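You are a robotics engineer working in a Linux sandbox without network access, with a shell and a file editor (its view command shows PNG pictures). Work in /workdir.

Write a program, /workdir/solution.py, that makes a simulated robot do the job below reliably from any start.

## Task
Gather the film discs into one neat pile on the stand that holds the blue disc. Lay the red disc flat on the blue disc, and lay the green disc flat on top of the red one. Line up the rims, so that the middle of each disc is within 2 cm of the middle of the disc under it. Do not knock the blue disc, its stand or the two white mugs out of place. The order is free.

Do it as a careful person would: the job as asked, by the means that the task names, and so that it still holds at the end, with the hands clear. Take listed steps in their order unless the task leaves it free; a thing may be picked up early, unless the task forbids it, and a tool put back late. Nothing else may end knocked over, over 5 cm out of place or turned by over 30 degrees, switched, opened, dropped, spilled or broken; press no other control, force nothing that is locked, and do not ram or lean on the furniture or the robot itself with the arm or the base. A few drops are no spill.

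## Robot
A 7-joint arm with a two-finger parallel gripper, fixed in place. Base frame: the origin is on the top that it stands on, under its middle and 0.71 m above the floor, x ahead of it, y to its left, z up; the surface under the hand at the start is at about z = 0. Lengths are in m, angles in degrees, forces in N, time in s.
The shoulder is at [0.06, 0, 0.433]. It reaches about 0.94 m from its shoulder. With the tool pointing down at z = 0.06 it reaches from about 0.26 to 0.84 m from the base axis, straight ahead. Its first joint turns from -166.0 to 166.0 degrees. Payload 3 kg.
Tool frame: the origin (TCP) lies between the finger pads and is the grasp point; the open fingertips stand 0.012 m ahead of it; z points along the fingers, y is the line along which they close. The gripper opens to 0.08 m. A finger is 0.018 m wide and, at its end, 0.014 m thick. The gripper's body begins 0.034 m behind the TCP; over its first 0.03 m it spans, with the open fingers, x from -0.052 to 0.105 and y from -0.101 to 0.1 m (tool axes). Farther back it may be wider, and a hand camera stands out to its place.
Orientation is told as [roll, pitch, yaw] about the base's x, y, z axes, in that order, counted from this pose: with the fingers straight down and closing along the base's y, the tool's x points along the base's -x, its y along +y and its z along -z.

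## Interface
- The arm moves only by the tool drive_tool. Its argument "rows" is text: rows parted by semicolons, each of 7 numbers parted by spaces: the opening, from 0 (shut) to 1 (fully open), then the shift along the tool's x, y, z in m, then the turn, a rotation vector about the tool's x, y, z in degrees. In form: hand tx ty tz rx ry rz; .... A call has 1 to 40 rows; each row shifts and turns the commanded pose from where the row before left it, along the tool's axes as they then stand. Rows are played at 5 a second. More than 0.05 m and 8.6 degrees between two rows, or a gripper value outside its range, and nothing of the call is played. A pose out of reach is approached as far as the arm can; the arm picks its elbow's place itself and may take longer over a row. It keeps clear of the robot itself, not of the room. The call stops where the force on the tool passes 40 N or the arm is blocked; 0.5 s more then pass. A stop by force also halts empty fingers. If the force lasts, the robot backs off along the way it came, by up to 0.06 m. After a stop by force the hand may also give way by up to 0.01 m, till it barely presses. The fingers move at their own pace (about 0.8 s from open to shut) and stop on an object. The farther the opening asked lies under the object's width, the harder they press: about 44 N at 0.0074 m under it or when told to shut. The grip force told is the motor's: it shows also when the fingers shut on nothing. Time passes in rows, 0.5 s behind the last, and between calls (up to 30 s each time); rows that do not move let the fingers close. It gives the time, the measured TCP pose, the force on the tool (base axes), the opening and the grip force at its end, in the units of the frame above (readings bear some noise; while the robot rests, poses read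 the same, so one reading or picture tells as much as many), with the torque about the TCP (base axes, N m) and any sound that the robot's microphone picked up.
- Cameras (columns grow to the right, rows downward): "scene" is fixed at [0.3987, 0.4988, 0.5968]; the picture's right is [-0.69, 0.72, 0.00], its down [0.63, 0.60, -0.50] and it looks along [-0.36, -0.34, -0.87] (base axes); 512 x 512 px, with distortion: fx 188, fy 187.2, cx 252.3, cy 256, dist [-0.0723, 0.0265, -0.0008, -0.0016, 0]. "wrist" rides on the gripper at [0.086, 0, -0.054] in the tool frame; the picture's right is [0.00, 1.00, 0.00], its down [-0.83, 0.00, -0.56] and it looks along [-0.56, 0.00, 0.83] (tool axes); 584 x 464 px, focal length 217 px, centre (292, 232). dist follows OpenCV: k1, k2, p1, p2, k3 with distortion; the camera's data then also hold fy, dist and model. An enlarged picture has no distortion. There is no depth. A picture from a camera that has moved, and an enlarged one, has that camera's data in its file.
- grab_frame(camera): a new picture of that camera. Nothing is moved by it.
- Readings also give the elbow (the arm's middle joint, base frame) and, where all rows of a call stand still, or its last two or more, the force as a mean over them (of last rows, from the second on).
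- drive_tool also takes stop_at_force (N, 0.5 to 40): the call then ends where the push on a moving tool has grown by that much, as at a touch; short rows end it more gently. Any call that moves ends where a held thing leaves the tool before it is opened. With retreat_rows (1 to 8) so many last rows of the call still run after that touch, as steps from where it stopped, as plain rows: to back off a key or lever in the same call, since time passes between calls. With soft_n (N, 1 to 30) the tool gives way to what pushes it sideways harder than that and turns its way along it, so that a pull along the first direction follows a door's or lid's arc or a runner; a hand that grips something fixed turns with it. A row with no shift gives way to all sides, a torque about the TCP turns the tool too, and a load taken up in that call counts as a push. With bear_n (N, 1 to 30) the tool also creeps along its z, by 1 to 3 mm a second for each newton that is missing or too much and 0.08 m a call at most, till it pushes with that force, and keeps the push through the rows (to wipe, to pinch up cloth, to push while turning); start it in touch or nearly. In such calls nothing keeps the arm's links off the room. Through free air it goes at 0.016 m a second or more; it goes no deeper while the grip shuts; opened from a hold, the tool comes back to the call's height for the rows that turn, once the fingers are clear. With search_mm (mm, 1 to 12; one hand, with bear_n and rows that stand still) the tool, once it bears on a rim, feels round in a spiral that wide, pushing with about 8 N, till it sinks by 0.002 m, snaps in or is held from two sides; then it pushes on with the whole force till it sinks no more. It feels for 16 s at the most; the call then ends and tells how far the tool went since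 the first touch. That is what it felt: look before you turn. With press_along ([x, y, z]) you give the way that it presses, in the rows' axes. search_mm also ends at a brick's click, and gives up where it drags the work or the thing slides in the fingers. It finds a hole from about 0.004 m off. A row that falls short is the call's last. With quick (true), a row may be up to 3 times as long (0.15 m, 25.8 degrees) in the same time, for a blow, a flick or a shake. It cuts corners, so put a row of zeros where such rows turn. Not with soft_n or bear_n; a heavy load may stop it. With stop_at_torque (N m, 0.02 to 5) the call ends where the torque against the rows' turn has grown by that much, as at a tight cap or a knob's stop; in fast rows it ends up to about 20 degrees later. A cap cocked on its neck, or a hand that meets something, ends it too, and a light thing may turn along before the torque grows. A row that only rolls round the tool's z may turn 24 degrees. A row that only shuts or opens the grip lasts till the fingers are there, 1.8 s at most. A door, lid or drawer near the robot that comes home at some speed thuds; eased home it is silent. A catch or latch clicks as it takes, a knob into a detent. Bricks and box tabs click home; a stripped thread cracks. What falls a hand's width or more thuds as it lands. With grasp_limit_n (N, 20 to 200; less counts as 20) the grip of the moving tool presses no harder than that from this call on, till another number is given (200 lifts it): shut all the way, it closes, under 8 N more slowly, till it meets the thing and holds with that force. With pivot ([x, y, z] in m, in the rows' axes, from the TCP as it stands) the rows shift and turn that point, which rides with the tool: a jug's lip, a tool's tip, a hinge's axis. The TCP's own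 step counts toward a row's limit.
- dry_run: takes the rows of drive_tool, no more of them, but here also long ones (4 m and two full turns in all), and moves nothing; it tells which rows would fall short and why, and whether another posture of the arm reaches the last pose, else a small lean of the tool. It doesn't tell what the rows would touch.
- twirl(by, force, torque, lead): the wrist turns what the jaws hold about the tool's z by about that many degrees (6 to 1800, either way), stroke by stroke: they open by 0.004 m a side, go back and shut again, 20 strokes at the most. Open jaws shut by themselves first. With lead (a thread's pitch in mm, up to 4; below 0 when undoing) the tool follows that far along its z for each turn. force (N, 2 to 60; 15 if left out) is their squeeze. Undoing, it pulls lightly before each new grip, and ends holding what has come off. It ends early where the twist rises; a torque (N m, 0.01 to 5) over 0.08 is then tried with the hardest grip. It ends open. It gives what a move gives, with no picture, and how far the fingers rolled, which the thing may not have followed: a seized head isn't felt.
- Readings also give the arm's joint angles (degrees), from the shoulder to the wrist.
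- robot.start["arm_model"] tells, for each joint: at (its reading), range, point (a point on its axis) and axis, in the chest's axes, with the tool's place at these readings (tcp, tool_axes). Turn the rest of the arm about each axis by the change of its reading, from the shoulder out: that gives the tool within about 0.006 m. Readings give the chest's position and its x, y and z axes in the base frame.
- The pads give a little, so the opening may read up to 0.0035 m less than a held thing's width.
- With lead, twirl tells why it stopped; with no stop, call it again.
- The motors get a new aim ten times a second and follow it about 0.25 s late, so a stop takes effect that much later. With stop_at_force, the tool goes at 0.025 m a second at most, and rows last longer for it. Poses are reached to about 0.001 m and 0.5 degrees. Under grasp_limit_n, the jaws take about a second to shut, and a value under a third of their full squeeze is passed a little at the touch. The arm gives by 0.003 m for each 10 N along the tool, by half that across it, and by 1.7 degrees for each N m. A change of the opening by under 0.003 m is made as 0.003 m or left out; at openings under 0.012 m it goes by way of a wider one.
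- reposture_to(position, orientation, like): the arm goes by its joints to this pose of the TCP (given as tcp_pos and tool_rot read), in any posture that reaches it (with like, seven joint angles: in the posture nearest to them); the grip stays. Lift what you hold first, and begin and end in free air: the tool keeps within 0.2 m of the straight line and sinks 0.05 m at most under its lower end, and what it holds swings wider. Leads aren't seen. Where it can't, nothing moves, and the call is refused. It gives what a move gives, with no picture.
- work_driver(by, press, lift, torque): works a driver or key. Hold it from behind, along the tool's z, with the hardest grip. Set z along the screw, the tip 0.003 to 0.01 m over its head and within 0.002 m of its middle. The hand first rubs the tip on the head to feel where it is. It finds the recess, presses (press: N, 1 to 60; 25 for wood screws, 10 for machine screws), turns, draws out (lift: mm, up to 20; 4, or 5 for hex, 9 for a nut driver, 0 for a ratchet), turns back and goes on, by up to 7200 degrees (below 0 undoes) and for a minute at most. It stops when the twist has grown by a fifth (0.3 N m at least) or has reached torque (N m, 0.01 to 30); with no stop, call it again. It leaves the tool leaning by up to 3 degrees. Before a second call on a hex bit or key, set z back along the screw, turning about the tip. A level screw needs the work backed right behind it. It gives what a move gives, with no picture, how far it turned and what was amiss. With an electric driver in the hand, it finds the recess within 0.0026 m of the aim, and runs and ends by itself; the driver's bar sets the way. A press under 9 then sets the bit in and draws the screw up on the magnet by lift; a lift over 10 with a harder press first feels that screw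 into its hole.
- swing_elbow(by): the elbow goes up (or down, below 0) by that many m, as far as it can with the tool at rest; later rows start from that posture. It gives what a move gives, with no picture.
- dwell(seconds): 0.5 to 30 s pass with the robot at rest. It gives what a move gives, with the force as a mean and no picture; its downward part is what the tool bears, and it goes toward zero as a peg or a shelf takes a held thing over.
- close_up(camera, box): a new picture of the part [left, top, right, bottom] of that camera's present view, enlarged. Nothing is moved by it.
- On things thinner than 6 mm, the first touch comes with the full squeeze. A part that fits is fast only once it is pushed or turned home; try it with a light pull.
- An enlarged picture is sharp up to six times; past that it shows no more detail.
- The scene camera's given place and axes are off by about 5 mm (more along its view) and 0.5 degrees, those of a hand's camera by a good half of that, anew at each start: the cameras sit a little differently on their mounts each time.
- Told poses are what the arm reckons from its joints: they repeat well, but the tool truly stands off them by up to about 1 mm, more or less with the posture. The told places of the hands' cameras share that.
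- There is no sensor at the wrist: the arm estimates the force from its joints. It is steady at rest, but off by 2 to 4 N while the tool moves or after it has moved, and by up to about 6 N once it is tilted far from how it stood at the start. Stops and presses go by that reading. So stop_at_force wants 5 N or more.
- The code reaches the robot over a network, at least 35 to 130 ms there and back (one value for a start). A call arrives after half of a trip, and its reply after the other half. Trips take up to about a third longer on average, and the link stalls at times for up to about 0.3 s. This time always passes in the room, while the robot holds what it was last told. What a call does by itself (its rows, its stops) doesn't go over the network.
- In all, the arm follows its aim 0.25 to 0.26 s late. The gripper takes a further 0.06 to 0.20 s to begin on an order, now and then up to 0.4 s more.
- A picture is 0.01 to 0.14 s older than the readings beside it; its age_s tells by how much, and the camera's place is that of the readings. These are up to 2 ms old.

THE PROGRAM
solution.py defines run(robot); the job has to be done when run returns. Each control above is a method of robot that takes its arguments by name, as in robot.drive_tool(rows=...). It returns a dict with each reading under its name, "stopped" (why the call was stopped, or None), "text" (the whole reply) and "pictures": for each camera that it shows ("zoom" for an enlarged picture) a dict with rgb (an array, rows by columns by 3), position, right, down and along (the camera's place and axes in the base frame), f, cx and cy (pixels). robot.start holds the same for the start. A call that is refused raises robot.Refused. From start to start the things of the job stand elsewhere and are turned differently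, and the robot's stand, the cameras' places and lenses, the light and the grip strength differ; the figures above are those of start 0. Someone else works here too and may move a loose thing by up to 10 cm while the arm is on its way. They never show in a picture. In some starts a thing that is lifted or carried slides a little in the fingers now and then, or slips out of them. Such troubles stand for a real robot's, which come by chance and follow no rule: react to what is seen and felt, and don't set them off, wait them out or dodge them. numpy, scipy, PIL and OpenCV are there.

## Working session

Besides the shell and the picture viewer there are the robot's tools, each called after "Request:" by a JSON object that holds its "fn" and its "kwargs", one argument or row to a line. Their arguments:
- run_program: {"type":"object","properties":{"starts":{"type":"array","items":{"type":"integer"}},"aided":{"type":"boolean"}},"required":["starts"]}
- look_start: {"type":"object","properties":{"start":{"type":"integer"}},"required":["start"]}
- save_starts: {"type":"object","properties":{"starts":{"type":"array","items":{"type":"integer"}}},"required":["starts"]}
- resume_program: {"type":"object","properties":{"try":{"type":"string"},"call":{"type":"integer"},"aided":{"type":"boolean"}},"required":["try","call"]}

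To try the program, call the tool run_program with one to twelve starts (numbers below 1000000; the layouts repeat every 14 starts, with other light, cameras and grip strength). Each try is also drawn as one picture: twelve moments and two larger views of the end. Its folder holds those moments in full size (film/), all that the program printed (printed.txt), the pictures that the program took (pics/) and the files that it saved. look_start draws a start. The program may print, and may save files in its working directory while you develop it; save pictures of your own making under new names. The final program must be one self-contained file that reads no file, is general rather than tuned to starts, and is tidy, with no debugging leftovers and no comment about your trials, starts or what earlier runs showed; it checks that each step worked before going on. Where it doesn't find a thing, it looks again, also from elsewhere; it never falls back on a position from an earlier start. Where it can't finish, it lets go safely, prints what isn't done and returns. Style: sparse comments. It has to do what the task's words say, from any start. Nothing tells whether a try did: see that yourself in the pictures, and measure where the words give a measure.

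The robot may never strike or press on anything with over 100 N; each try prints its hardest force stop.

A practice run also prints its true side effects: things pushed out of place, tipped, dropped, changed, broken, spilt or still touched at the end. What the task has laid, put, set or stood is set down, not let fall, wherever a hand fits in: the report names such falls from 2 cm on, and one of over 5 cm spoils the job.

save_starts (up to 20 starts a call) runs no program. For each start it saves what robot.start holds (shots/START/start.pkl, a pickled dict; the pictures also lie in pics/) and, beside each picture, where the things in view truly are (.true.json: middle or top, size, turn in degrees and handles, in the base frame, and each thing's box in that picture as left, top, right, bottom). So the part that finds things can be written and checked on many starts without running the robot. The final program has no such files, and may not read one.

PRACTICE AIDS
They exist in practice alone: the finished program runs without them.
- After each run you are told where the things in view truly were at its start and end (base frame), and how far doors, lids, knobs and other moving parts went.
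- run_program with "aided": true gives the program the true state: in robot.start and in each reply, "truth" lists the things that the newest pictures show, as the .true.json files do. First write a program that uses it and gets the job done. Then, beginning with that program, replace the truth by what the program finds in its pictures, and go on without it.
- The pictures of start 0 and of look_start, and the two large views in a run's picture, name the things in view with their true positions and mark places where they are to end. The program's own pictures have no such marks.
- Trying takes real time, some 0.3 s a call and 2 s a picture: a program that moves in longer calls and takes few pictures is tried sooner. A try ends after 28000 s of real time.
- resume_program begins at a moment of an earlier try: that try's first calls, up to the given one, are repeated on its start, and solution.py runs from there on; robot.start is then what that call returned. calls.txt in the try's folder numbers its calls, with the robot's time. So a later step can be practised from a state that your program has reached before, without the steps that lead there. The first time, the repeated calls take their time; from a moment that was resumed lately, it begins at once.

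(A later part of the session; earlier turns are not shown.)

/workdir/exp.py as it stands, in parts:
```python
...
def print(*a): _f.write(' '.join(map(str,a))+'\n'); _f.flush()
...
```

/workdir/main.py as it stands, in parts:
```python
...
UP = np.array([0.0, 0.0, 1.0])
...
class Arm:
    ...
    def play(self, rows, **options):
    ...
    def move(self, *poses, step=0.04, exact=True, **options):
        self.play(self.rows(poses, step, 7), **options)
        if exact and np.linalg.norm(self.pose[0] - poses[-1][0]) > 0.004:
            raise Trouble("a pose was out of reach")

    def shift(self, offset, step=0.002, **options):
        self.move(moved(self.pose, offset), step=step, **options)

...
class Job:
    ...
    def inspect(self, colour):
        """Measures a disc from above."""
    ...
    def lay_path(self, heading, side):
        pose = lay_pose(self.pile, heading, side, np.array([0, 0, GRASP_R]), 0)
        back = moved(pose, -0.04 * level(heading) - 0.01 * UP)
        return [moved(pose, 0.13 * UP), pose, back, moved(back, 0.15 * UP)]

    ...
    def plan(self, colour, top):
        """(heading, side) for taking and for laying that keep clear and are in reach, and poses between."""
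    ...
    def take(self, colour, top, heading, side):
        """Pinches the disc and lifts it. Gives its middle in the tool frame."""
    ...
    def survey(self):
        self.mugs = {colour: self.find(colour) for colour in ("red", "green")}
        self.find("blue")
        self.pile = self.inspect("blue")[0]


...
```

Request:
{"fn": "run_program", "kwargs": {
  "starts": [0,1,2,3,6,7,9,10],
  "aided": true
}}

```text
start 0: the program ran to its end; ended at 149 s after 148 calls; force stops 0; side effects: none; picture: runs/030_start0/film.png
truly, at the start (base frame, m): film disc middle [0.039, 0.535, 0.096], turned -45.0 degrees; film disc middle [0.438, 0.552, 0.023], turned -45.0 degrees; film disc middle [0.516, 0.262, 0.096], turned -45.0 degrees; mug middle [0.052, 0.547, 0.048], turned 45.0 degrees
truly, at the end (base frame, m): film disc middle [0.437, 0.551, 0.024], turned -71.0 degrees; film disc middle [0.438, 0.553, 0.026], turned -163.0 degrees; first disc stand middle [0.438, 0.552, 0.017], turned -45.0 degrees; mug middle [0.529, 0.275, 0.048], turned 45.0 degrees
The red and the green disc lie flat on the blue one.

start 1: the program ran to its end; ended at 129 s after 150 calls; force stops 0; side effects: none; picture: runs/030_start1/film.png
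truly, at the start (base frame, m): film disc middle [0.038, 0.74, 0.096], turned -45.0 degrees; film disc middle [0.438, 0.552, 0.023], turned -45.0 degrees; film disc middle [0.516, 0.262, 0.096], turned -45.0 degrees; first disc stand middle [0.438, 0.552, 0.017], turned -45.0 degrees; mug middle [0.529, 0.274, 0.048], turned 45.0 degrees; mug middle [0.051, 0.752, 0.048], turned 45.0 degrees
truly, at the end (base frame, m): film disc middle [0.437, 0.55, 0.024], turned -106.0 degrees; film disc middle [0.439, 0.551, 0.026], turned -18.0 degrees; first disc stand middle [0.438, 0.552, 0.017], turned -45.0 degrees; mug middle [0.529, 0.274, 0.048], turned 45.0 degrees
The red and the green disc lie flat on the blue one.

start 2: the program ran to its end; ended at 372 s after 340 calls; force stops 0; side effects: disc tipped; disc was dropped, not set down; film disc was let fall 17 cm into its place; picture: runs/030_start2/film.png
truly, at the start (base frame, m): film disc middle [0.06, 0.626, 0.096], turned -45.0 degrees; film disc middle [0.438, 0.622, 0.023], turned -45.0 degrees; film disc middle [0.516, 0.332, 0.096], turned -45.0 degrees; mug middle [0.073, 0.638, 0.048], turned 45.0 degrees
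truly, at the end (base frame, m): 
Not done: the green disc on the red one (the finger missed the hole of the green disc).

start 3: the program ran to its end; ended at 337 s after 310 calls; force stops 1, the hardest at 40 N; side effects: none; picture: runs/030_start3/film.png
truly, at the start (base frame, m): film disc middle [0.206, 0.643, 0.096], turned -45.0 degrees; film disc middle [0.438, 0.622, 0.023], turned -45.0 degrees; film disc middle [0.516, 0.332, 0.096], turned -45.0 degrees; mug middle [0.529, 0.345, 0.048], turned 45.0 degrees; first disc stand middle [0.438, 0.622, 0.017], turned -45.0 degrees; mug middle [0.218, 0.655, 0.048], turned 45.0 degrees
truly, at the end (base frame, m): film disc middle [0.438, 0.621, 0.024], turned -45.0 degrees; film disc middle [0.438, 0.622, 0.023], turned -45.0 degrees; film disc middle [0.438, 0.621, 0.026], turned 63.0 degrees; first disc stand middle [0.438, 0.622, 0.017], turned -45.0 degrees; mug middle [0.218, 0.655, 0.048], turned 45.0 degrees; mug middle [0.534, 0.337, 0.048], turned 38.0 degrees
The red and the green disc lie flat on the blue one.

start 6: the program ran to its end; ended at 233 s after 263 calls; force stops 0; side effects: disc was dropped, not set down; film disc was let fall 15 cm into its place; picture: runs/030_start6/film.png
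truly, at the start (base frame, m): film disc middle [0.269, 0.579, 0.096], turned -45.0 degrees; film disc middle [0.509, 0.552, 0.023], turned -45.0 degrees; film disc middle [0.587, 0.262, 0.096], turned -45.0 degrees; mug middle [0.282, 0.592, 0.048], turned 45.0 degrees
truly, at the end (base frame, m): film disc middle [0.507, 0.55, 0.024], turned -50.0 degrees; film disc middle [0.509, 0.552, 0.023], turned -50.0 degrees; film disc middle [0.506, 0.551, 0.026], turned -121.0 degrees; first disc stand middle [0.509, 0.552, 0.017], turned -45.0 degrees; mug middle [0.282, 0.592, 0.048], turned 45.0 degrees; mug middle [0.599, 0.274, 0.048], turned 45.0 degrees
The red and the green disc lie flat on the blue one.

start 7: the program ran to its end; ended at 54 s after 65 calls; force stops 0; side effects: disc tipped; disc on the floor; disc was dropped, not set down; picture: runs/030_start7/film.png
truly, at the start (base frame, m): film disc middle [0.224, 0.79, 0.096], turned -45.0 degrees; film disc middle [0.473, 0.658, 0.023], turned -45.0 degrees; film disc middle [0.551, 0.368, 0.096], turned -45.0 degrees
truly, at the end (base frame, m): film disc middle [0.474, 0.658, 0.023], turned -45.0 degrees; film disc middle [0.551, 0.368, 0.096], turned -45.0 degrees
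Not done: the red disc on the blue one and the green disc on the red one (the red disc was not found).

start 9: the program ran to its end; ended at 144 s after 144 calls; force stops 0; side effects: none; picture: runs/030_start9/film.png
truly, at the start (base frame, m): film disc middle [0.058, 0.79, 0.096], turned -45.0 degrees; film disc middle [0.474, 0.587, 0.023], turned -45.0 degrees; film disc middle [0.551, 0.297, 0.096], turned -45.0 degrees
truly, at the end (base frame, m): film disc middle [0.473, 0.586, 0.024], turned 149.0 degrees; film disc middle [0.474, 0.587, 0.023], turned -45.0 degrees; film disc middle [0.474, 0.586, 0.026], turned -21.0 degrees; first disc stand middle [0.474, 0.587, 0.017], turned -45.0 degrees; mug middle [0.564, 0.31, 0.048], turned 45.0 degrees
The red and the green disc lie flat on the blue one.

start 10: the program ran to its end; ended at 144 s after 518 calls; force stops 0; side effects: disc was dropped, not set down; film disc was let fall 7 cm into its place; picture: runs/030_start10/film.png
truly, at the start (base frame, m): film disc middle [0.036, 0.812, 0.096], turned -45.0 degrees; film disc middle [0.474, 0.587, 0.023], turned -45.0 degrees; film disc middle [0.551, 0.297, 0.096], turned -45.0 degrees; mug middle [0.564, 0.31, 0.048], turned 45.0 degrees; first disc stand middle [0.474, 0.587, 0.017], turned -45.0 degrees
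truly, at the end (base frame, m): film disc middle [0.473, 0.585, 0.024], turned -82.0 degrees; film disc middle [0.551, 0.296, 0.096], turned -136.0 degrees; mug middle [0.564, 0.31, 0.048], turned 45.0 degrees; first disc stand middle [0.474, 0.587, 0.017], turned -45.0 degrees
Not done: the green disc on the red one (the green disc is out of reach).
```

```bash
cd /workdir; python sm.py 030 | cut -c1-700
```

```text
030_start0 
   opt 0.004 -1 -45 -35 [] FAR0.12 s1.5/-0.1/15.9 s1.5/-0.2/10.6 => 0.7 0.1 2.0 
   opt 0.004 -1 -45 -35 [] FAULT drop at row 3 of 7 !! clock: 61.3 | tcp_pos: [0.41, 0.4987, 0.2142] | force: [0.9, 0.3, -0.3] | heard: thud TROUBLE dropped -gw -gw B 0.5 (120, 40) ([ 0. , -1.8, 1.1]), 180) B 0.4 (120, 22) ([ 0.6, -0.4, -0.3]), 180) => -27.5 0.4 159.4 
   opt 0.011 hook -1 -90 B 0.2 (104, 23) ([ 0.2, -0.4, 0. ]), 180) hover err [ 0.2 -0.2 0.7] depth 1.1 [1.8, -2.7, 6.0] hooked 0.0486 16.9 B 0.3 (113, 38) ([ 1.6, 0.2, -0.7]), 180) 
   opt 0.004 1 45 -35 [] FAR0.16 s1.7/-0.0/16.0 s1.6/-0.0/11.0 => 1.1 0.0 2.2
030_start1 
   opt 0.001 -1 -45 -45 [] FAULT drop at row 8 of 11 !! clock: 19.1 | tcp_pos: [0.3962, 0.5411, 0.2126] | force: [0.6, 3.0, 1.3] | heard: thud TROUBLE dropped => -26.0 0.0 198.6 
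   opt 0.000 hook -1 -30 hover err [-0.3 0.2 -0.3] depth -0.1 [-0.4, -0.8, 6.0] hooked 0.0486 17.3 !! clock: 48.9 | tcp_pos: [0.004, 0.7522, 0.1707] | force: [-0.7, -1.2, 0.8] | stopped in row 6: the held thing left the tool; the commanded pose is now the measured one TROUBLE the arm was stopped (stopped in row 6: the held thing left the tool; the commanded pose is now the measured one) 
   opt 0.002 -1 -55 -45 [] s1.4/-1.9/16.6 s1.1/-2.0/11.4 => 0.3 0.2 2.5 
   opt 0.001 -1 -45 -45 [] s-0.7/0.1/16.0 s-1.0/0.0/10.7 => 0.6 0.2 1.9
030_start2 
   opt 0.004 -1 -45 -35 [] s0.8/0.1/15.9 s0.8/0.1/10.7 => -0.1 0.2 2.3 
   opt 0.004 -1 -45 -35 [] FAULT drop at row 5 of 7 !! clock: 58.8 | tcp_pos: [0.4, 0.6042, 0.2107] | force: [0.2, -0.2, -0.7] | heard: thud TROUBLE dropped -gw -gw B 0.6 (119, 37) ([ 0.4, -1.8, 0.7]), 180) B 0.3 (120, 21) ([ 0.8, -0.9, -0.9]), 180) => -27.0 0.3 141.7 
   opt 0.014 hook 1 -270 B 0.4 (102, 28) ([-0.8, -0.6, 0. ]), 180) hover err [-0.2 -0.3 0. ] depth 0.8 [-1.9, -1.8, 6.6] hooked 0.0439 0.6 TROUBLE the finger missed the hole of the green disc B 0.3 (120, 22) ([-0.1, -1. , -0.9]), 180) => -27.0 0.3 142.1 
   opt 0.019 hook 1 -270 B 0.5 (100, 27) ([-1.6, -0.2, -0.2]), 180) hover err [0.1 0.8 0. ] depth 1.0 [-0.5, -0.3, 6.1] hooked 0.0432 0.1 TROUBLE the finger missed the hole of the green disc B 0.3 (119, 16)  => -27.0 0.3 141.8 
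   opt 0.020 hook 1 -270 B 0.4 (102, 25)  hover err [ 0.7 -0.7 0. ] depth 0.7 [-2.5, -1.4, 8.2] hooked 0.0439 0.1 TROUBLE the finger missed the hole of the green disc B 0.3 (120, 19) ([-0.2, -1.5, -0.8]), 180) => -27.0 0.3 141.6 
   opt 0.020 hook 1 -90 B 0.5 (111, 15) ([ 0.8, -0.6, -0.3]), 180) hover err [ 0.5 -0.1 0.3] depth 1.1 [-1.1, -1.5, 4.8] hooked 0.0432 1.0 TROUBLE the finger missed the hole of the green disc B 0.3 (119, 21) ([ 0.7, -1.9, -0.8]), 180) => -26.9 0.3 140.0 
   opt 0.022 hook 1 -60 B 0.6 (107, 21) ([ 1.1, -0.4, -0.1]), 180) hover err [ 0.5 -0.3 0.5] depth 0.9 [1.6, -0.1, 4.7] hooked 0.0442 1.3 TROUBLE the finger missed the hole of the green disc B 0.3 (120, 18)  => -27.0 0.3 137.1 
   opt 0.024 hook 1 -270 B 0.5 (97, 24)  hover err [-0.1 0.1 -0. ] depth 0.7 [-1.3, -1.1, 4.9] hooked 0.0439 1.0 TROUBLE the finger missed the hole of the green disc B 0.4 (120, 20) ([ 0.1, -1.3, -0.5]), 180) => -26.7 0.4 137.7 
   opt 0.026 hook 1 -90 B 0.6 (110, 19) ([ 1.1, -0.4, -0.3]), 180) hover err [-0.4 0.3 -0. ] depth 1.3 [-0.8, -1.7, 4.5] hooked 0.0439 0.0 TROUBLE the finger missed the hole of the green disc B 0.2 (119, 23)  => -26.7 0.2 136.5 
   opt 0.027 hook 1 -60 B 0.4 (108, 17)  hover err [0.5 0.1 0.3] depth 0.9 [0.6, 0.4, 5.1] hooked 0.0442 0.1 TROUBLE the finger missed the hole of the green disc B 0.2 (119, 18)  => -26.8 0.2 132.5 
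   opt 0.028 hook 1 -270 B 0.6 (100, 21)  hover err [-0.3 0.4 -0.6] depth 1.0 [0.5, -0.5, 4.9] hooked 0.0432 0.5 TROUBLE the finger missed the hole of the green disc B 0.2 (120, 17)  => -26.9 0.2 132.1 
   opt 0.032 hook 1 -300 B 0.4 (102, 26)  hover err [-0. -0. -0.7] depth 0.5 [-0.1, -1.2, 7.4] hooked 0.0439 1.0 TROUBLE the finger missed the hole of the green disc B 0.1 (120, 17) ([ 0.4, -1.7, -0.3]), 180) => -26.4 0.1 132.6 
   opt 0.032 hook -1 -90 -bw TROUBLE the green disc was no longer in its place B 0.1 (120, 20) ([ 0.3, -1.7, -0.4]), 180) => -26.5 0.1 132.5 
   opt 0.032 hook 1 -270 B 0.2 (96, 26) ([-1. , -1. , -0.2]), 180) hover err [ 0.3 0.5 -0.2] depth 0.7 [0.3, -0.2, 6.1] hooked 0.0442 0.3 TROUBLE the finger missed the hole of the green disc B 0.1 (120, 17) ([-0.1, -2. , -0.6]), 180) => -26.7 0.1 133.1 
   opt 0.033 hook 1 -60 B 0.5 (111, 22) ([ 0.6, -0.2, -0.2]), 180) hover err [-0.4 0.3 0.3] depth 0.9 [0.0, -0.5, 5.0] hooked 0.0439 0.0 TROUBLE the finger missed the hole of the green disc B 0.2 (114, 18)  => -26.4 0.2 129.0
030_start3 
   opt 0.007 -1 -45 -25 [] FAR0.12 NEAR-0.01 s2.0/-1.6/16.7 s0.9/-1.5/11.7 => -0.3 0.1 2.1 
   opt 0.007 -1 -45 -25 [] FAULT drop at row 0 of 7 TROUBLE dropped -gw -gw B 0.6 (120, 35)  B 0.6 (120, 26)  => -27.3 0.6 162.0 
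   opt 0.010 hook 1 -120 B 1.0 (103, 19)  hover err [ 0.1 -0.1 -0.2] depth 2.0 [-2.3, -0.7, 8.7] !! clock: 85.3 | tcp_pos: [0.4487, 0.4573, 0.0171] | force: [-0.7, 2.5, -1.1] | stopped in row 1: the force on the tool passed its limit at 40 N (the readings are from after the stop); the commanded pose is now the measured one TROUBLE the arm was stopped (stopped in row 1: the force on the tool passed its limit at 40 N (the readings are from after the stop); the commanded pose is now the measured one) B 0.7 (120, 24)  => -27.0 0.7 162.2 
   opt 0.010 hook 1 -90 -bw TROUBLE the green disc was no longer in its place B 0.6 (119, 25)  => -26.9 0.6 162.3 
   opt 0.011 hook -1 -120 B 0.6 (100, 16)  hover err [-0.3 0.2 -0.3] depth 0.6 [-1.5, 1.0, 3.7] hooked 0.0485 19.7 !! clock: 126.0 | tcp_pos: [0.5053, 0.4267, 0.2106] | force: [0.5, 1.0, -1.1] | heard: thud | stopped in row 5: the held thing left the tool; the commanded pose is now the measured one TROUBLE the arm was stopped (stopped in row 5: the held thing left the tool; the commanded pose is now the measured one) B 0.4 (115, 18) ([ 1.5, -1.5, -0.1]), 180) B 0.6 (109, 25) ([ 1.3, -0.8, -1.5]), 180) => -27.3 0.6 201.6 
   opt 0.004 hook -1 -90 -bw TROUBLE the green disc was no longer in its place B 0.4 (109, 25) ([ 1.3, -1.1, -1.1]), 180) => -26.8 0.4 201.9 
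   opt 0.009 hook -1 -90 B 0.6 (95, 16) ([ 1.2, -0.7, -0.7]), 180) hover err [0. 0.7 0.4] depth 0.7 [-0.6, 1.1, 6.4] hooked 0.0485 20.7 B 0.3 (96, 27) ([ 1.4, -1.1, -1.6]), 180) 
   opt 0.007 1 45 -25 [] !! clock: 190.2 | tcp_pos: [0.5101, 0.2844, 0.1474] | force: [0.2, 0.5, -2.0] | stopped in row 3: the held thing left the tool; the commanded pose is now the measured one TROUBLE the arm was stopped (stopped in row 3: the held thing left the tool; the commanded pose is now the measured one) B 0.6 (92, 33)  B 0.5 (113, 16)  => -27.1 0.5 272.1 
   opt 0.018 hook -1 -90 -bw TROUBLE the green disc was no longer in its place B 0.5 (113, 17)  => -27.2 0.5 272.3 
   opt 0.023 hook -1 -90 B 0.5 (92, 16)  hover err [ 0.1 -0.3 -0. ] depth 0.5 [-1.2, 0.3, 5.0] hooked 0.0488 20.8 !! clock: 235.8 | tcp_pos: [0.5099, 0.3686, 0.2177] | force: [-0.4, 1.2, -1.8] | stopped in row 6: the held thing left the tool; the commanded pose is now the measured one TROUBLE the arm was stopped (stopped in row 6: the held thing left the tool; the commanded pose is now the measured one) -bw => -24.6 0.1 195.4 
   opt 0.002 hook -1 -60 hover err [-1.1 -0.1 -0.4] depth 1.0 [-1.7, 0.3, 6.2] hooked 0.0439 0.0 TROUBLE the finger missed the hole of the green disc => -25.1 0.1 193.9 
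   opt 0.006 hook -1 -60 hover err [ 0.5 -0.4 -0.5] depth 0.5 [0.2, 2.7, 6.4] hooked 0.0495 21.0 
   opt 0.007 -1 -55 -25 [] FAR0.10 NEAR-0.01 s0.3/-1.1/16.3 s0.2/-1.1/11.3 => -0.3 0.0 1.1
030_start6 
   opt 0.007 -1 -45 -25 [] s1.1/-1.6/16.3 s1.0/-1.6/11.2 => 0.4 0.1 2.0 
   opt 0.007 -1 -45 -25 [] FAULT drop at row 6 of 7 TROUBLE dropped -gw -gw -bw -gs -bs -gw -bw -gw -bw -gw -bw -gw B 14.7 (119, 30) ([ 1.5, 0.5, -0.7]), 165) B 15.2 (108, 29) ([ 0.4, -0.5, 1.4]), 165) => -9.9 15.2 95.6 
   opt 0.003 hook 1 0 B 15.3 (98, 18) ([-0.5, 0.6, -0.2]), 165) hover err [-0.7 0.3 -0.2] depth -0.6 [1.0, 0.3, 0.9] hooked 0.0491 17.6 !! clock: 94.6 | tcp_pos: [0.6477, 0.5593, 0.0282] | force: [-1.0, 0.2, -1.8] | stopped in row 6: the held thing left the tool; the commanded pose is now the measured one TROUBLE the arm was stopped (stopped in row 6: the held thing left the tool; the commanded pose is now the measured one) B 13.3 (106, 32) ([-0.1, -0.2, 1.8]), 167) => -11.5 13.3 109.2 
   opt 0.005 hook 1 0 B 13.5 (101, 27) ([-0.8, 0.9, -0.1]), 167) hover err [-0.6 0.1 1. ] depth -0.8 [1.3, 1.3, 0.2] hooked 0.0496 17.7 !! clock: 121.5 | tcp_pos: [0.6631, 0.561, 0.1076] | force: [1.0, 0.4, -0.9] | stopped in row 3: the held thing left the tool; the commanded pose is now the measured one TROUBLE the arm was stopped (stopped in row 3: the held thing left the tool; the commanded pose is now the measured one) -bw -gw B 0.6 (117, 15) ([ 0.5, -0.1, -1.5]), 180) B 0.3 (119, 19) ([ 0.3, -0.4, -1.5]), 180) => -27.8 0.3 147.1 
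   opt 0.022 hook 1 -30 B 1.2 (106, 18) ([-1.1, 0.4, -1.1]), 180) hover err [ 0.5 -0.6 -0. ] depth 1.7 [-1.2, 0.7, 5.1] hooked 0.0441 0.7 TROUBLE the finger missed the hole of the green disc B 0.4 (117, 16) ([ 0.7, 0.6, -1.6]), 180) => -27.8 0.4 147.3 
   opt 0.026 hook 1 -30 B 1.0 (105, 18) ([-0.4, 1.1, -1.1]), 180) hover err [-0. -0.5 -0.2] depth 1.3 [-0.6, 1.3, 4.6] hooked 0.0486 18.1 TROUBLE a pose was out of reach !! clock: 179.7 | tcp_pos: [0.5862, 0.2256, 0.1459] | force: [1.0, 1.8, -1.5] | out of reach, approached as far as the arm can: row 8 (row 8: joint 6 at its end (1 is at the shoulder); short by 0.005 m and 0.0 degrees) -bw -gw -bw -gs B 0.6 (107, 36) ([10. , -5.5, -1.3]), 180) B 0.0 (119, 38) ([ 0.8, -0.3, -2. ]), 180) 
   opt 0.007 1 45 -25 [] s1.8/-0.3/16.3 s1.9/-0.4/11.3 => 0.2 0.2 0.8
030_start7 
   opt 0.001 -1 -45 -45 [] FAULT drop at row 5 of 7 !! clock: 20.1 | tcp_pos: [0.4305, 0.6473, 0.2159] | force: [1.2, -0.1, 1.0] | heard: thud !! clock: 21.7 | tcp_pos: [0.4308, 0.647, 0.2159] | force: [1.2, -0.7, 2.0] | heard: thud TROUBLE dropped -rw -rw -bw -rs -bs -rw -bw -rw -bw -rw -bw -rw -bw -rw -bw -rw -bw -rw -bw
030_start9 
   opt 0.001 -1 -45 -45 [] FAULT drop at row 4 of 12 !! clock: 21.6 | tcp_pos: [0.2623, 0.6528, 0.2195] | force: [0.8, -0.5, -2.7] | heard: thud TROUBLE dropped -rw -rw B 0.6 (120, 39) ([0.5, 0. , 0.8]), 180) B 0.3 (120, 21) ([0.9, 0. , 0.2]), 180) => -31.3 0.3 216.3 
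   opt 0.000 hook -1 -30 B 0.4 (111, 19) ([0.4, 1.3, 0.4]), 180) hover err [ 0. -0.5 -0.4] depth 0.2 [1.1, -1.2, 1.8] hooked 0.0486 17.6 B 0.0 (117, 30) ([1.4, 0.8, 0.2]), 180) 
   opt 0.001 1 45 -45 [] s-0.4/-1.0/16.6 s-0.7/-1.1/11.5 => 0.2 0.1 1.8 
   opt 0.001 -1 -45 -45 [] s-1.2/-0.5/16.5 s-1.5/-0.6/11.4 => 0.6 0.1 1.2
030_start10 
   opt 0.001 -1 -45 -45 [174] NEAR-0.05 NEAR-0.03 s7.3/-1.8/18.0 s0.3/-1.6/12.7 => 0.4 0.1 2.4 
   opt 0.001 -1 -45 -45 [] FAULT drop at row 0 of 8 TROUBLE dropped => -25.5 0.1 420.8 
   opt 0.011 hook -1 -240 hover err [ 0.1 -0.3 -0.4] depth -0.2 [1.5, 1.7, 5.1] hooked 0.0487 16.6 !! clock: 84.9 | tcp_pos: [0.6915, 0.183, 0.1635] | force: [1.9, 0.2, 0.3] | out of reach, approached as far as the arm can: row 8 (row 8: the arm is stretched; short by 0.004 m and 3.0 degrees) !! clock: 97.7 | tcp_pos: [0.5101, 0.3271, 0.25] | force: [-0.5, 1.0, 2.1] | out of reach, approached as far as the arm can: row 10 (row 10: joint 5, 6 at its end (1 is at the shoulder); short by 0.003 m and 7.0 degrees) !! clock: 98.5 | tcp_pos: [0.5095, 0.3247, 0.2492] | force: [-0.9, 0.6, 1.9] | out of reach, approached as far as the arm can: row 1 (row 1: joint 5, 6 at its end (1 is at the shoulder)
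   opt 0.043 1 75 75 [] TROUBLE the green disc is out of reach !! clock: 101.4 | tcp_pos: [0.4994, 0.3258, 0.2487] | force: [-0.2, 1.4, 2.0] | out of reach, approached as far as the arm can: row 2 (row 2: joint 5, 6 at its end (1 is at the shoulder); short by 0.003 m and 5.0 degrees) !! clock: 102.2 | tcp_pos: [0.4999, 0.3225, 0.2488] | force: [0.1, 1.0, 1.7] | out of reach, approached as far as the arm can: row 1 (row 1: joint 5, 6 at its end (1 is at the shoulder); short by 0.003 m and 4.0 degrees) 
   opt 0.043 1 75 75 [] TROUBLE the green disc is out of reach !! clock: 105.1 | tcp_pos: [0.4898, 0.3242, 0.2481] | force: [0.6, 0.0, 1.9] | out of reach, approached as far as the arm can: row 2 (row 2: joint 5, 6 at its end (1 is at the shoulder); short by 0.003 m and 5.0 degrees) !! clock: 105.8 | tcp_pos: [0.4903, 0.3215, 0.2476] | force: [0.3, -0.3, 1.0] | out of reach, approached as far as the arm can: row 1 (row 1: joint 5, 6 at its end (1 is at the shoulder); short by 0.003 m and 4.0 degrees) 
   opt 0.043 1 75 75 [] TROUBLE the green disc is out of reach !! clock: 108.8 | tcp_pos: [0.4805, 0.323, 0.2474] | force: [0.2, -0.6, 2.1] | out of reach, approached as far as the arm can: row 2 (row 2: joint 5, 6 at its end (1 is at the shoulder); short by 0.003 m and 5.0 degrees) !! clock: 109.5 | tcp_pos: [0.482, 0.3197, 0.246] | force: [0.5, 0.7, 1.3] | out of reach, approached as far as the arm can: row 1 (row 1: joint 5, 6, 7 at its end (1 is at the shoulder); short by 0.003 m and 4.0 degrees) 
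   opt 0.043 1 75 75 [] TROUBLE the green disc is out of reach !! clock: 112.5 | tcp_pos: [0.4726, 0.3211, 0.2461] | force: [-0.3, 0.1, 0.9] | out of reach, approached as far as the arm can: row 2 (row 2: joint 5, 6, 7 at its end (1 is at the shoulder); short by 0.003 m and 5.0 degrees) !! clock: 113.2 | tcp_pos: [0.4733, 0.3201, 0.2459] | force: [-0.7, 0.0, 0.8] | out of reach, approached as far as the arm can: row 1 (row 1: joint 5, 6, 7 at its end (1 is at the shoulder); short by 0.003 m and 6.0 degrees) 
   opt 0.043 1 75 75 [] TROUBLE the green disc is out of reach !! clock: 116.2 | tcp_pos: [0.4663, 0.3212, 0.2473] | force: [0.0, -0.2, 0.8] | out of reach, approached as far as the arm can: row 2 (row 2: joint 5, 6, 7 at its end (1 is at the shoulder); short by 0.003 m and 6.0 degrees) !! clock: 116.9 | tcp_pos: [0.4678, 0.321, 0.2477] | force: [0.2, 0.6, 0.7] | out of reach, approached as far as the arm can: row 1 (row 1: joint 5, 6, 7 at its end (1 is at the shoulder); short by 0.003 m and 6.0 degrees) 
   opt 0.043 1 75 75 [] TROUBLE the green disc is out of reach !! clock: 119.8 | tcp_pos: [0.461, 0.3217, 0.2484] | force: [-0.1, -0.1, -0.5] | out of reach, approached as far as the arm can: row 2 (row 2: joint 5, 6, 7 at its end (1 is at the shoulder); short by 0.003 m and 7.0 degrees) !! clock: 120.6 | tcp_pos: [0.462, 0.3204, 0.2486] | force: [-0.3, 0.0, 0.5] | out of reach, approached as far as the arm can: row 1 (row 1: joint 5, 6, 7 at its end (1 is at the shoulder); short by 0.004 m and 6.0 degrees) 
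   opt 0.043 1 75 75 [] TROUBLE the green disc is out of reach !! clock: 123.5 | tcp_pos: [0.4559, 0.3219, 0.2499] | force: [0.0, 0.5, 1.5] | out of reach, approached as far as the arm can: row 2 (row 2: joint 5, 6, 7 at its end (1 is at the shoulder); short by 0.003 m and 7.0 degrees) !! clock: 124.2 | tcp_pos: [0.4567, 0.3207, 0.2496] | force: [-0.1, 0.5, 1.1] | out of reach, approached as far as the arm can: row 1 (row 1: joint 5, 6, 7 at its end (1 is at the shoulder); short by 0.004 m and 6.0 degrees) 
   opt 0.043 1 75 75 [] TROUBLE the green disc is out of reach !! clock: 127.2 | tcp_pos: [0.45, 0.3215, 0.2507] | force: [-0.3, -0.4, 0.6] | out of reach, approached as far as the arm can: row 2 (row 2: joint 5, 6, 7 at its end (1 is at the shoulder); short by 0.003 m and 7.0 degrees) !! clock: 128.0 | tcp_pos: [0.4518, 0.3202, 0.2506] | force: [-0.4, -0.7, 1.0] | out of reach, approached as far as the arm can: row 1 (row 1: joint 5, 6, 7 at its end (1 is at the shoulder); short by 0.004 m and 6.0 degrees) 
   opt 0.043 1 75 75 [] TROUBLE the green disc is out of reach !! clock: 130.8 | tcp_pos: [0.4456, 0.3215, 0.2518] | force: [-0.8, -1.2, 1.7] | out of reach, approached as far as the arm can: row 2 (row 2: joint 5, 6, 7 at its end (1 is at the shoulder); short by 0.003 m and 7.0 degrees) !! clock: 131.6 | tcp_pos: [0.4464, 0.3204, 0.2515] | force: [-0.7, -1.1, 1.5] | out of reach, approached as far as the arm can: row 1 (row 1: joint 5, 6, 7 at its end (1 is at the shoulder); short by 0.004 m and 6.0 degrees) 
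   opt 0.043 1 75 75 [] TROUBLE the green disc is out of reach !! clock: 134.5 | tcp_pos: [0.4402, 0.3212, 0.2532] | force: [-0.2, -1.6, 1.4] | out of reach, approached as far as the arm can: row 2 (row 2: joint 5, 6, 7 at its end (1 is at the shoulder); short by 0.002 m and 7.0 degrees) !! clock: 135.3 | tcp_pos: [0.4418, 0.321, 0.2528] | force: [0.0, -0.9, 1.0] | out of reach, approached as far as the arm can: row 1 (row 1: joint 5, 6, 7 at its end (1 is at the shoulder); short by 0.005 m and 7.0 degrees) 
   opt 0.043 1 75 75 [] TROUBLE the green disc is out of reach !! clock: 138.2 | tcp_pos: [0.4354, 0.3215, 0.254] | force: [1.2, -1.6, 1.6] | out of reach, approached as far as the arm can: row 2 (row 2: joint 5, 6, 7 at its end (1 is at the shoulder); short by 0.002 m and 7.0 degrees) !! clock: 139.0 | tcp_pos: [0.4367, 0.3213, 0.255] | force: [1.1, -1.1, 1.1] | out of reach, approached as far as the arm can: row 1 (row 1: joint 5, 6, 7 at its end (1 is at the shoulder); short by 0.006 m and 7.0 degrees) 
   opt 0.043 1 75 75 [] TROUBLE the green disc is out of reach !! clock: 141.9 | tcp_pos: [0.4307, 0.3219, 0.2552] | force: [0.6, -0.3, 1.5] | out of reach, approached as far as the arm can: row 2 (row 2: joint 5, 6, 7 at its end (1 is at the shoulder); short by 0.002 m and 7.0 degrees) !! clock: 142.7 | tcp_pos: [0.4322, 0.3204, 0.2552] | force: [0.2, 0.3, 1.5] | out of reach, approached as far as the arm can: row 1 (row 1: joint 5, 6, 7 at its end (1 is at the shoulder); short by 0.006 m and 7.0 degrees) !! clock: 143.9 | tcp_pos: [0.4257, 0.3217, 0.2565] | force: [1.3, 0.7, 1.4] | out of reach, approached as far as the arm can: row 2 (row 2: joint 5, 6, 7 at its end (1 is at the shoulder)
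```

```bash
cd /workdir; cat > e57.py <<'E'

def run(robot):
    print(robot.start["text"][:900])
    for k in range(2):
        r = robot.grab_frame(camera="scene")
        print([(t["centre"], t["tilt"]) for t in r["truth"] if t["name"] == "film disc"])
        robot.close_up(camera="wrist", box=[172, 180, 412, 380])
        r = robot.dwell(seconds=1)
        print(r["grip_width"], r["grasp_force"])
E
cat main.py e57.py > solution.py
```

```text
(no output)
```

Request:
{"fn": "resume_program", "kwargs": {
  "try": "016_start57",
  "call": 27,
  "aided": true
}}

```text
start 57: the program ran to its end; ended at 23 s after 6 calls; force stops 0; side effects: disc is still touched; disc doesn't lie flat; picture: runs/031_start57/film.png
truly, at the start (base frame, m): film disc middle [0.038, 0.74, 0.096], turned -45.0 degrees; film disc middle [0.438, 0.552, 0.023], turned -45.0 degrees; film disc middle [0.516, 0.262, 0.096], turned -45.0 degrees; first disc stand middle [0.438, 0.552, 0.017], turned -45.0 degrees; mug middle [0.529, 0.275, 0.048], turned 45.0 degrees
truly, at the end (base frame, m): film disc middle [0.453, 0.553, 0.176], turned -83.0 degrees; film disc middle [0.438, 0.552, 0.023], turned -45.0 degrees; film disc middle [0.516, 0.262, 0.096], turned -45.0 degrees; first disc stand middle [0.438, 0.552, 0.017], turned -45.0 degrees; mug middle [0.529, 0.275, 0.048], turned 45.0 degrees; mug middle [0.05, 0.752, 0.048], turned 45.0 degrees
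clock: 19.6
tcp_pos: [0.3973, 0.5439, 0.2065]
tool_rot: [-61.4, -0.3, 100.7]
force: [-0.3, -4.1, -0.1]
torque: [0.09, 0.1, 0.26]
grip_width: 0.0002
grasp_force: 42.4
joint angles: [84.3, 34.3, -19.5, 115.9, -97.9, 39.8, 57.1]
elbow: [0.1112, 0.2381, 0.6499]
joints allow a turn about the tool's z of: [60.0, -260.0]
chest position: [0.0002, 0.0001, 0.4331]
chest axes: [[1.0, -0.0001, 0.0], [0.0001, 1.0, 0.0], [0.0, 0.0, 1.0]]
[([0.453, 0.552, 0.176], 29), ([0.438, 0.552, 0.023], 0), ([0.516, 0.262, 0.096], 0)]
0.0002 42.1
[([0.453, 0.553, 0.176], 29), ([0.438, 0.552, 0.023], 0), ([0.516, 0.262, 0.096], 0)]
0.0002 41.8
```

```bash
cd /workdir; cat > e_grip.py <<'E'

def run(robot):
    job = Job(robot)
    arm = job.arm
    out = []
    say = lambda tag: out.append("%s %.1f/%.1f" % (tag, arm.reply["grip_width"] * 1000, arm.reply["grasp_force"]))
    arm.grip(0); say("empty")
    arm.play(["0 0 0 0 0 0 0"] * 2); say("")
    arm.shift(0.01 * UP, step=0.01); say("")
    arm.grip(0.08)
    job.survey()
    top, normal = job.inspect("red")
    pick, lay, _ = job.plan("red", top)
    grip = arm.grip
    def g(w, **o):
        grip(w, **o); say("shut"); arm.holding = True
    arm.grip = g
    job.take("red", top, *pick); say("lift")
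    arm.move(job.lay_path(*lay)[0]); say("carry")
    arm.play(["0 0 0 0 0 0 0"] * 2); say("")
    print(*out)
E
cat main.py e_grip.py > solution.py
```

```text
(no output)
```

Request:
{"fn": "run_program", "kwargs": {
  "starts": [57,40,29,52,55,60],
  "aided": true
}}

```text
start 57: the program ran to its end; ended at 26 s after 32 calls; force stops 0; side effects: disc is still touched; disc doesn't lie flat; picture: runs/032_start57/film.png
truly, at the start (base frame, m): film disc middle [0.038, 0.74, 0.096], turned -45.0 degrees; film disc middle [0.438, 0.552, 0.023], turned -45.0 degrees; film disc middle [0.516, 0.262, 0.096], turned -45.0 degrees; first disc stand middle [0.438, 0.552, 0.017], turned -45.0 degrees; mug middle [0.529, 0.275, 0.048], turned 45.0 degrees
truly, at the end (base frame, m): film disc middle [0.449, 0.554, 0.177], turned -82.0 degrees; film disc middle [0.438, 0.552, 0.023], turned -45.0 degrees; film disc middle [0.516, 0.262, 0.096], turned -45.0 degrees; first disc stand middle [0.438, 0.552, 0.017], turned -45.0 degrees; mug middle [0.529, 0.275, 0.048], turned 45.0 degrees; mug middle [0.051, 0.752, 0.048], turned 45.0 degrees
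empty 0.0/32.9  0.0/32.5  0.0/32.9 shut 0.8/42.5 lift 0.8/42.0 carry 0.6/41.9  0.6/42.3

start 40: the program ran to its end; ended at 29 s after 31 calls; force stops 0; side effects: disc is still touched; disc doesn't lie flat; picture: runs/032_start40/film.png
truly, at the start (base frame, m): film disc middle [0.123, 0.726, 0.096], turned -45.0 degrees; film disc middle [0.509, 0.552, 0.023], turned -45.0 degrees; film disc middle [0.587, 0.262, 0.096], turned -45.0 degrees
truly, at the end (base frame, m): film disc middle [0.516, 0.556, 0.182], turned -79.0 degrees; film disc middle [0.509, 0.552, 0.023], turned -45.0 degrees; film disc middle [0.587, 0.262, 0.096], turned -45.0 degrees; first disc stand middle [0.509, 0.552, 0.017], turned -45.0 degrees; mug middle [0.599, 0.275, 0.048], turned 45.0 degrees; mug middle [0.135, 0.738, 0.048], turned 45.0 degrees
empty 0.0/23.0  0.0/23.3  0.0/23.3 shut 1.0/29.9 lift 1.0/29.9 carry 1.0/30.1  1.0/30.1

start 29: the program ran to its end; ended at 26 s after 32 calls; force stops 0; side effects: disc is still touched; disc doesn't lie flat; picture: runs/032_start29/film.png
truly, at the start (base frame, m): film disc middle [0.038, 0.74, 0.096], turned -45.0 degrees; film disc middle [0.438, 0.552, 0.023], turned -45.0 degrees; film disc middle [0.516, 0.262, 0.096], turned -45.0 degrees; first disc stand middle [0.438, 0.552, 0.017], turned -45.0 degrees; mug middle [0.529, 0.275, 0.048], turned 45.0 degrees
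truly, at the end (base frame, m): film disc middle [0.445, 0.553, 0.182], turned -81.0 degrees; film disc middle [0.438, 0.552, 0.023], turned -45.0 degrees; film disc middle [0.516, 0.262, 0.096], turned -45.0 degrees; first disc stand middle [0.438, 0.552, 0.017], turned -45.0 degrees; mug middle [0.529, 0.275, 0.048], turned 45.0 degrees; mug middle [0.051, 0.752, 0.048], turned 45.0 degrees
empty 0.0/33.4  0.0/33.3  0.0/32.8 shut 0.8/42.6 lift 0.8/43.5 carry 0.8/42.5  0.8/43.6

start 52: the program ran to its end; ended at 29 s after 32 calls; force stops 0; side effects: disc is still touched; disc doesn't lie flat; picture: runs/032_start52/film.png
truly, at the start (base frame, m): film disc middle [0.036, 0.812, 0.096], turned -45.0 degrees; film disc middle [0.474, 0.587, 0.023], turned -45.0 degrees; film disc middle [0.551, 0.297, 0.096], turned -45.0 degrees; mug middle [0.049, 0.824, 0.048], turned 45.0 degrees
truly, at the end (base frame, m): film disc middle [0.478, 0.59, 0.184], turned -82.0 degrees; film disc middle [0.474, 0.587, 0.023], turned -45.0 degrees; film disc middle [0.551, 0.297, 0.096], turned -45.0 degrees; first disc stand middle [0.474, 0.587, 0.017], turned -45.0 degrees; mug middle [0.564, 0.31, 0.048], turned 45.0 degrees
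empty 0.0/16.2  0.0/16.8  0.0/16.6 shut 1.0/23.9 lift 1.0/23.7 carry 1.0/23.3  1.0/24.0

start 55: the program ran to its end; ended at 26 s after 32 calls; force stops 0; side effects: disc is still touched; disc doesn't lie flat; picture: runs/032_start55/film.png
truly, at the start (base frame, m): film disc middle [0.092, 0.587, 0.096], turned -45.0 degrees; film disc middle [0.438, 0.552, 0.023], turned -45.0 degrees; film disc middle [0.516, 0.262, 0.096], turned -45.0 degrees; first disc stand middle [0.438, 0.552, 0.017], turned -45.0 degrees; mug middle [0.105, 0.6, 0.048], turned 45.0 degrees; mug middle [0.529, 0.274, 0.048], turned 45.0 degrees
truly, at the end (base frame, m): film disc middle [0.448, 0.553, 0.183], turned -67.0 degrees; film disc middle [0.438, 0.552, 0.023], turned -45.0 degrees; film disc middle [0.516, 0.262, 0.096], turned -45.0 degrees; first disc stand middle [0.438, 0.552, 0.017], turned -45.0 degrees; mug middle [0.529, 0.274, 0.048], turned 45.0 degrees; mug middle [0.105, 0.6, 0.048], turned 45.0 degrees
empty 0.0/20.6  0.0/20.3  0.0/19.8 shut 1.1/27.5 lift 1.1/28.3 carry 0.7/28.1  0.7/27.3

start 60: the program ran to its end; ended at 25 s after 32 calls; force stops 0; side effects: disc is still touched; disc doesn't lie flat; picture: runs/032_start60/film.png
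truly, at the start (base frame, m): film disc middle [0.175, 0.6, 0.096], turned -45.0 degrees; film disc middle [0.544, 0.587, 0.023], turned -45.0 degrees; film disc middle [0.622, 0.297, 0.096], turned -45.0 degrees; mug middle [0.635, 0.31, 0.048], turned 45.0 degrees; first disc stand middle [0.544, 0.587, 0.017], turned -45.0 degrees
truly, at the end (base frame, m): film disc middle [0.55, 0.588, 0.186], turned -55.0 degrees; film disc middle [0.544, 0.587, 0.023], turned -45.0 degrees; film disc middle [0.622, 0.297, 0.096], turned -45.0 degrees; first disc stand middle [0.544, 0.587, 0.017], turned -45.0 degrees; mug middle [0.635, 0.31, 0.048], turned 45.0 degrees; mug middle [0.188, 0.612, 0.048], turned 45.0 degrees
empty 0.0/20.1  0.0/20.4  0.0/20.5 shut 1.4/25.7 lift 1.4/26.2 carry 1.4/25.8  1.4/25.7
```

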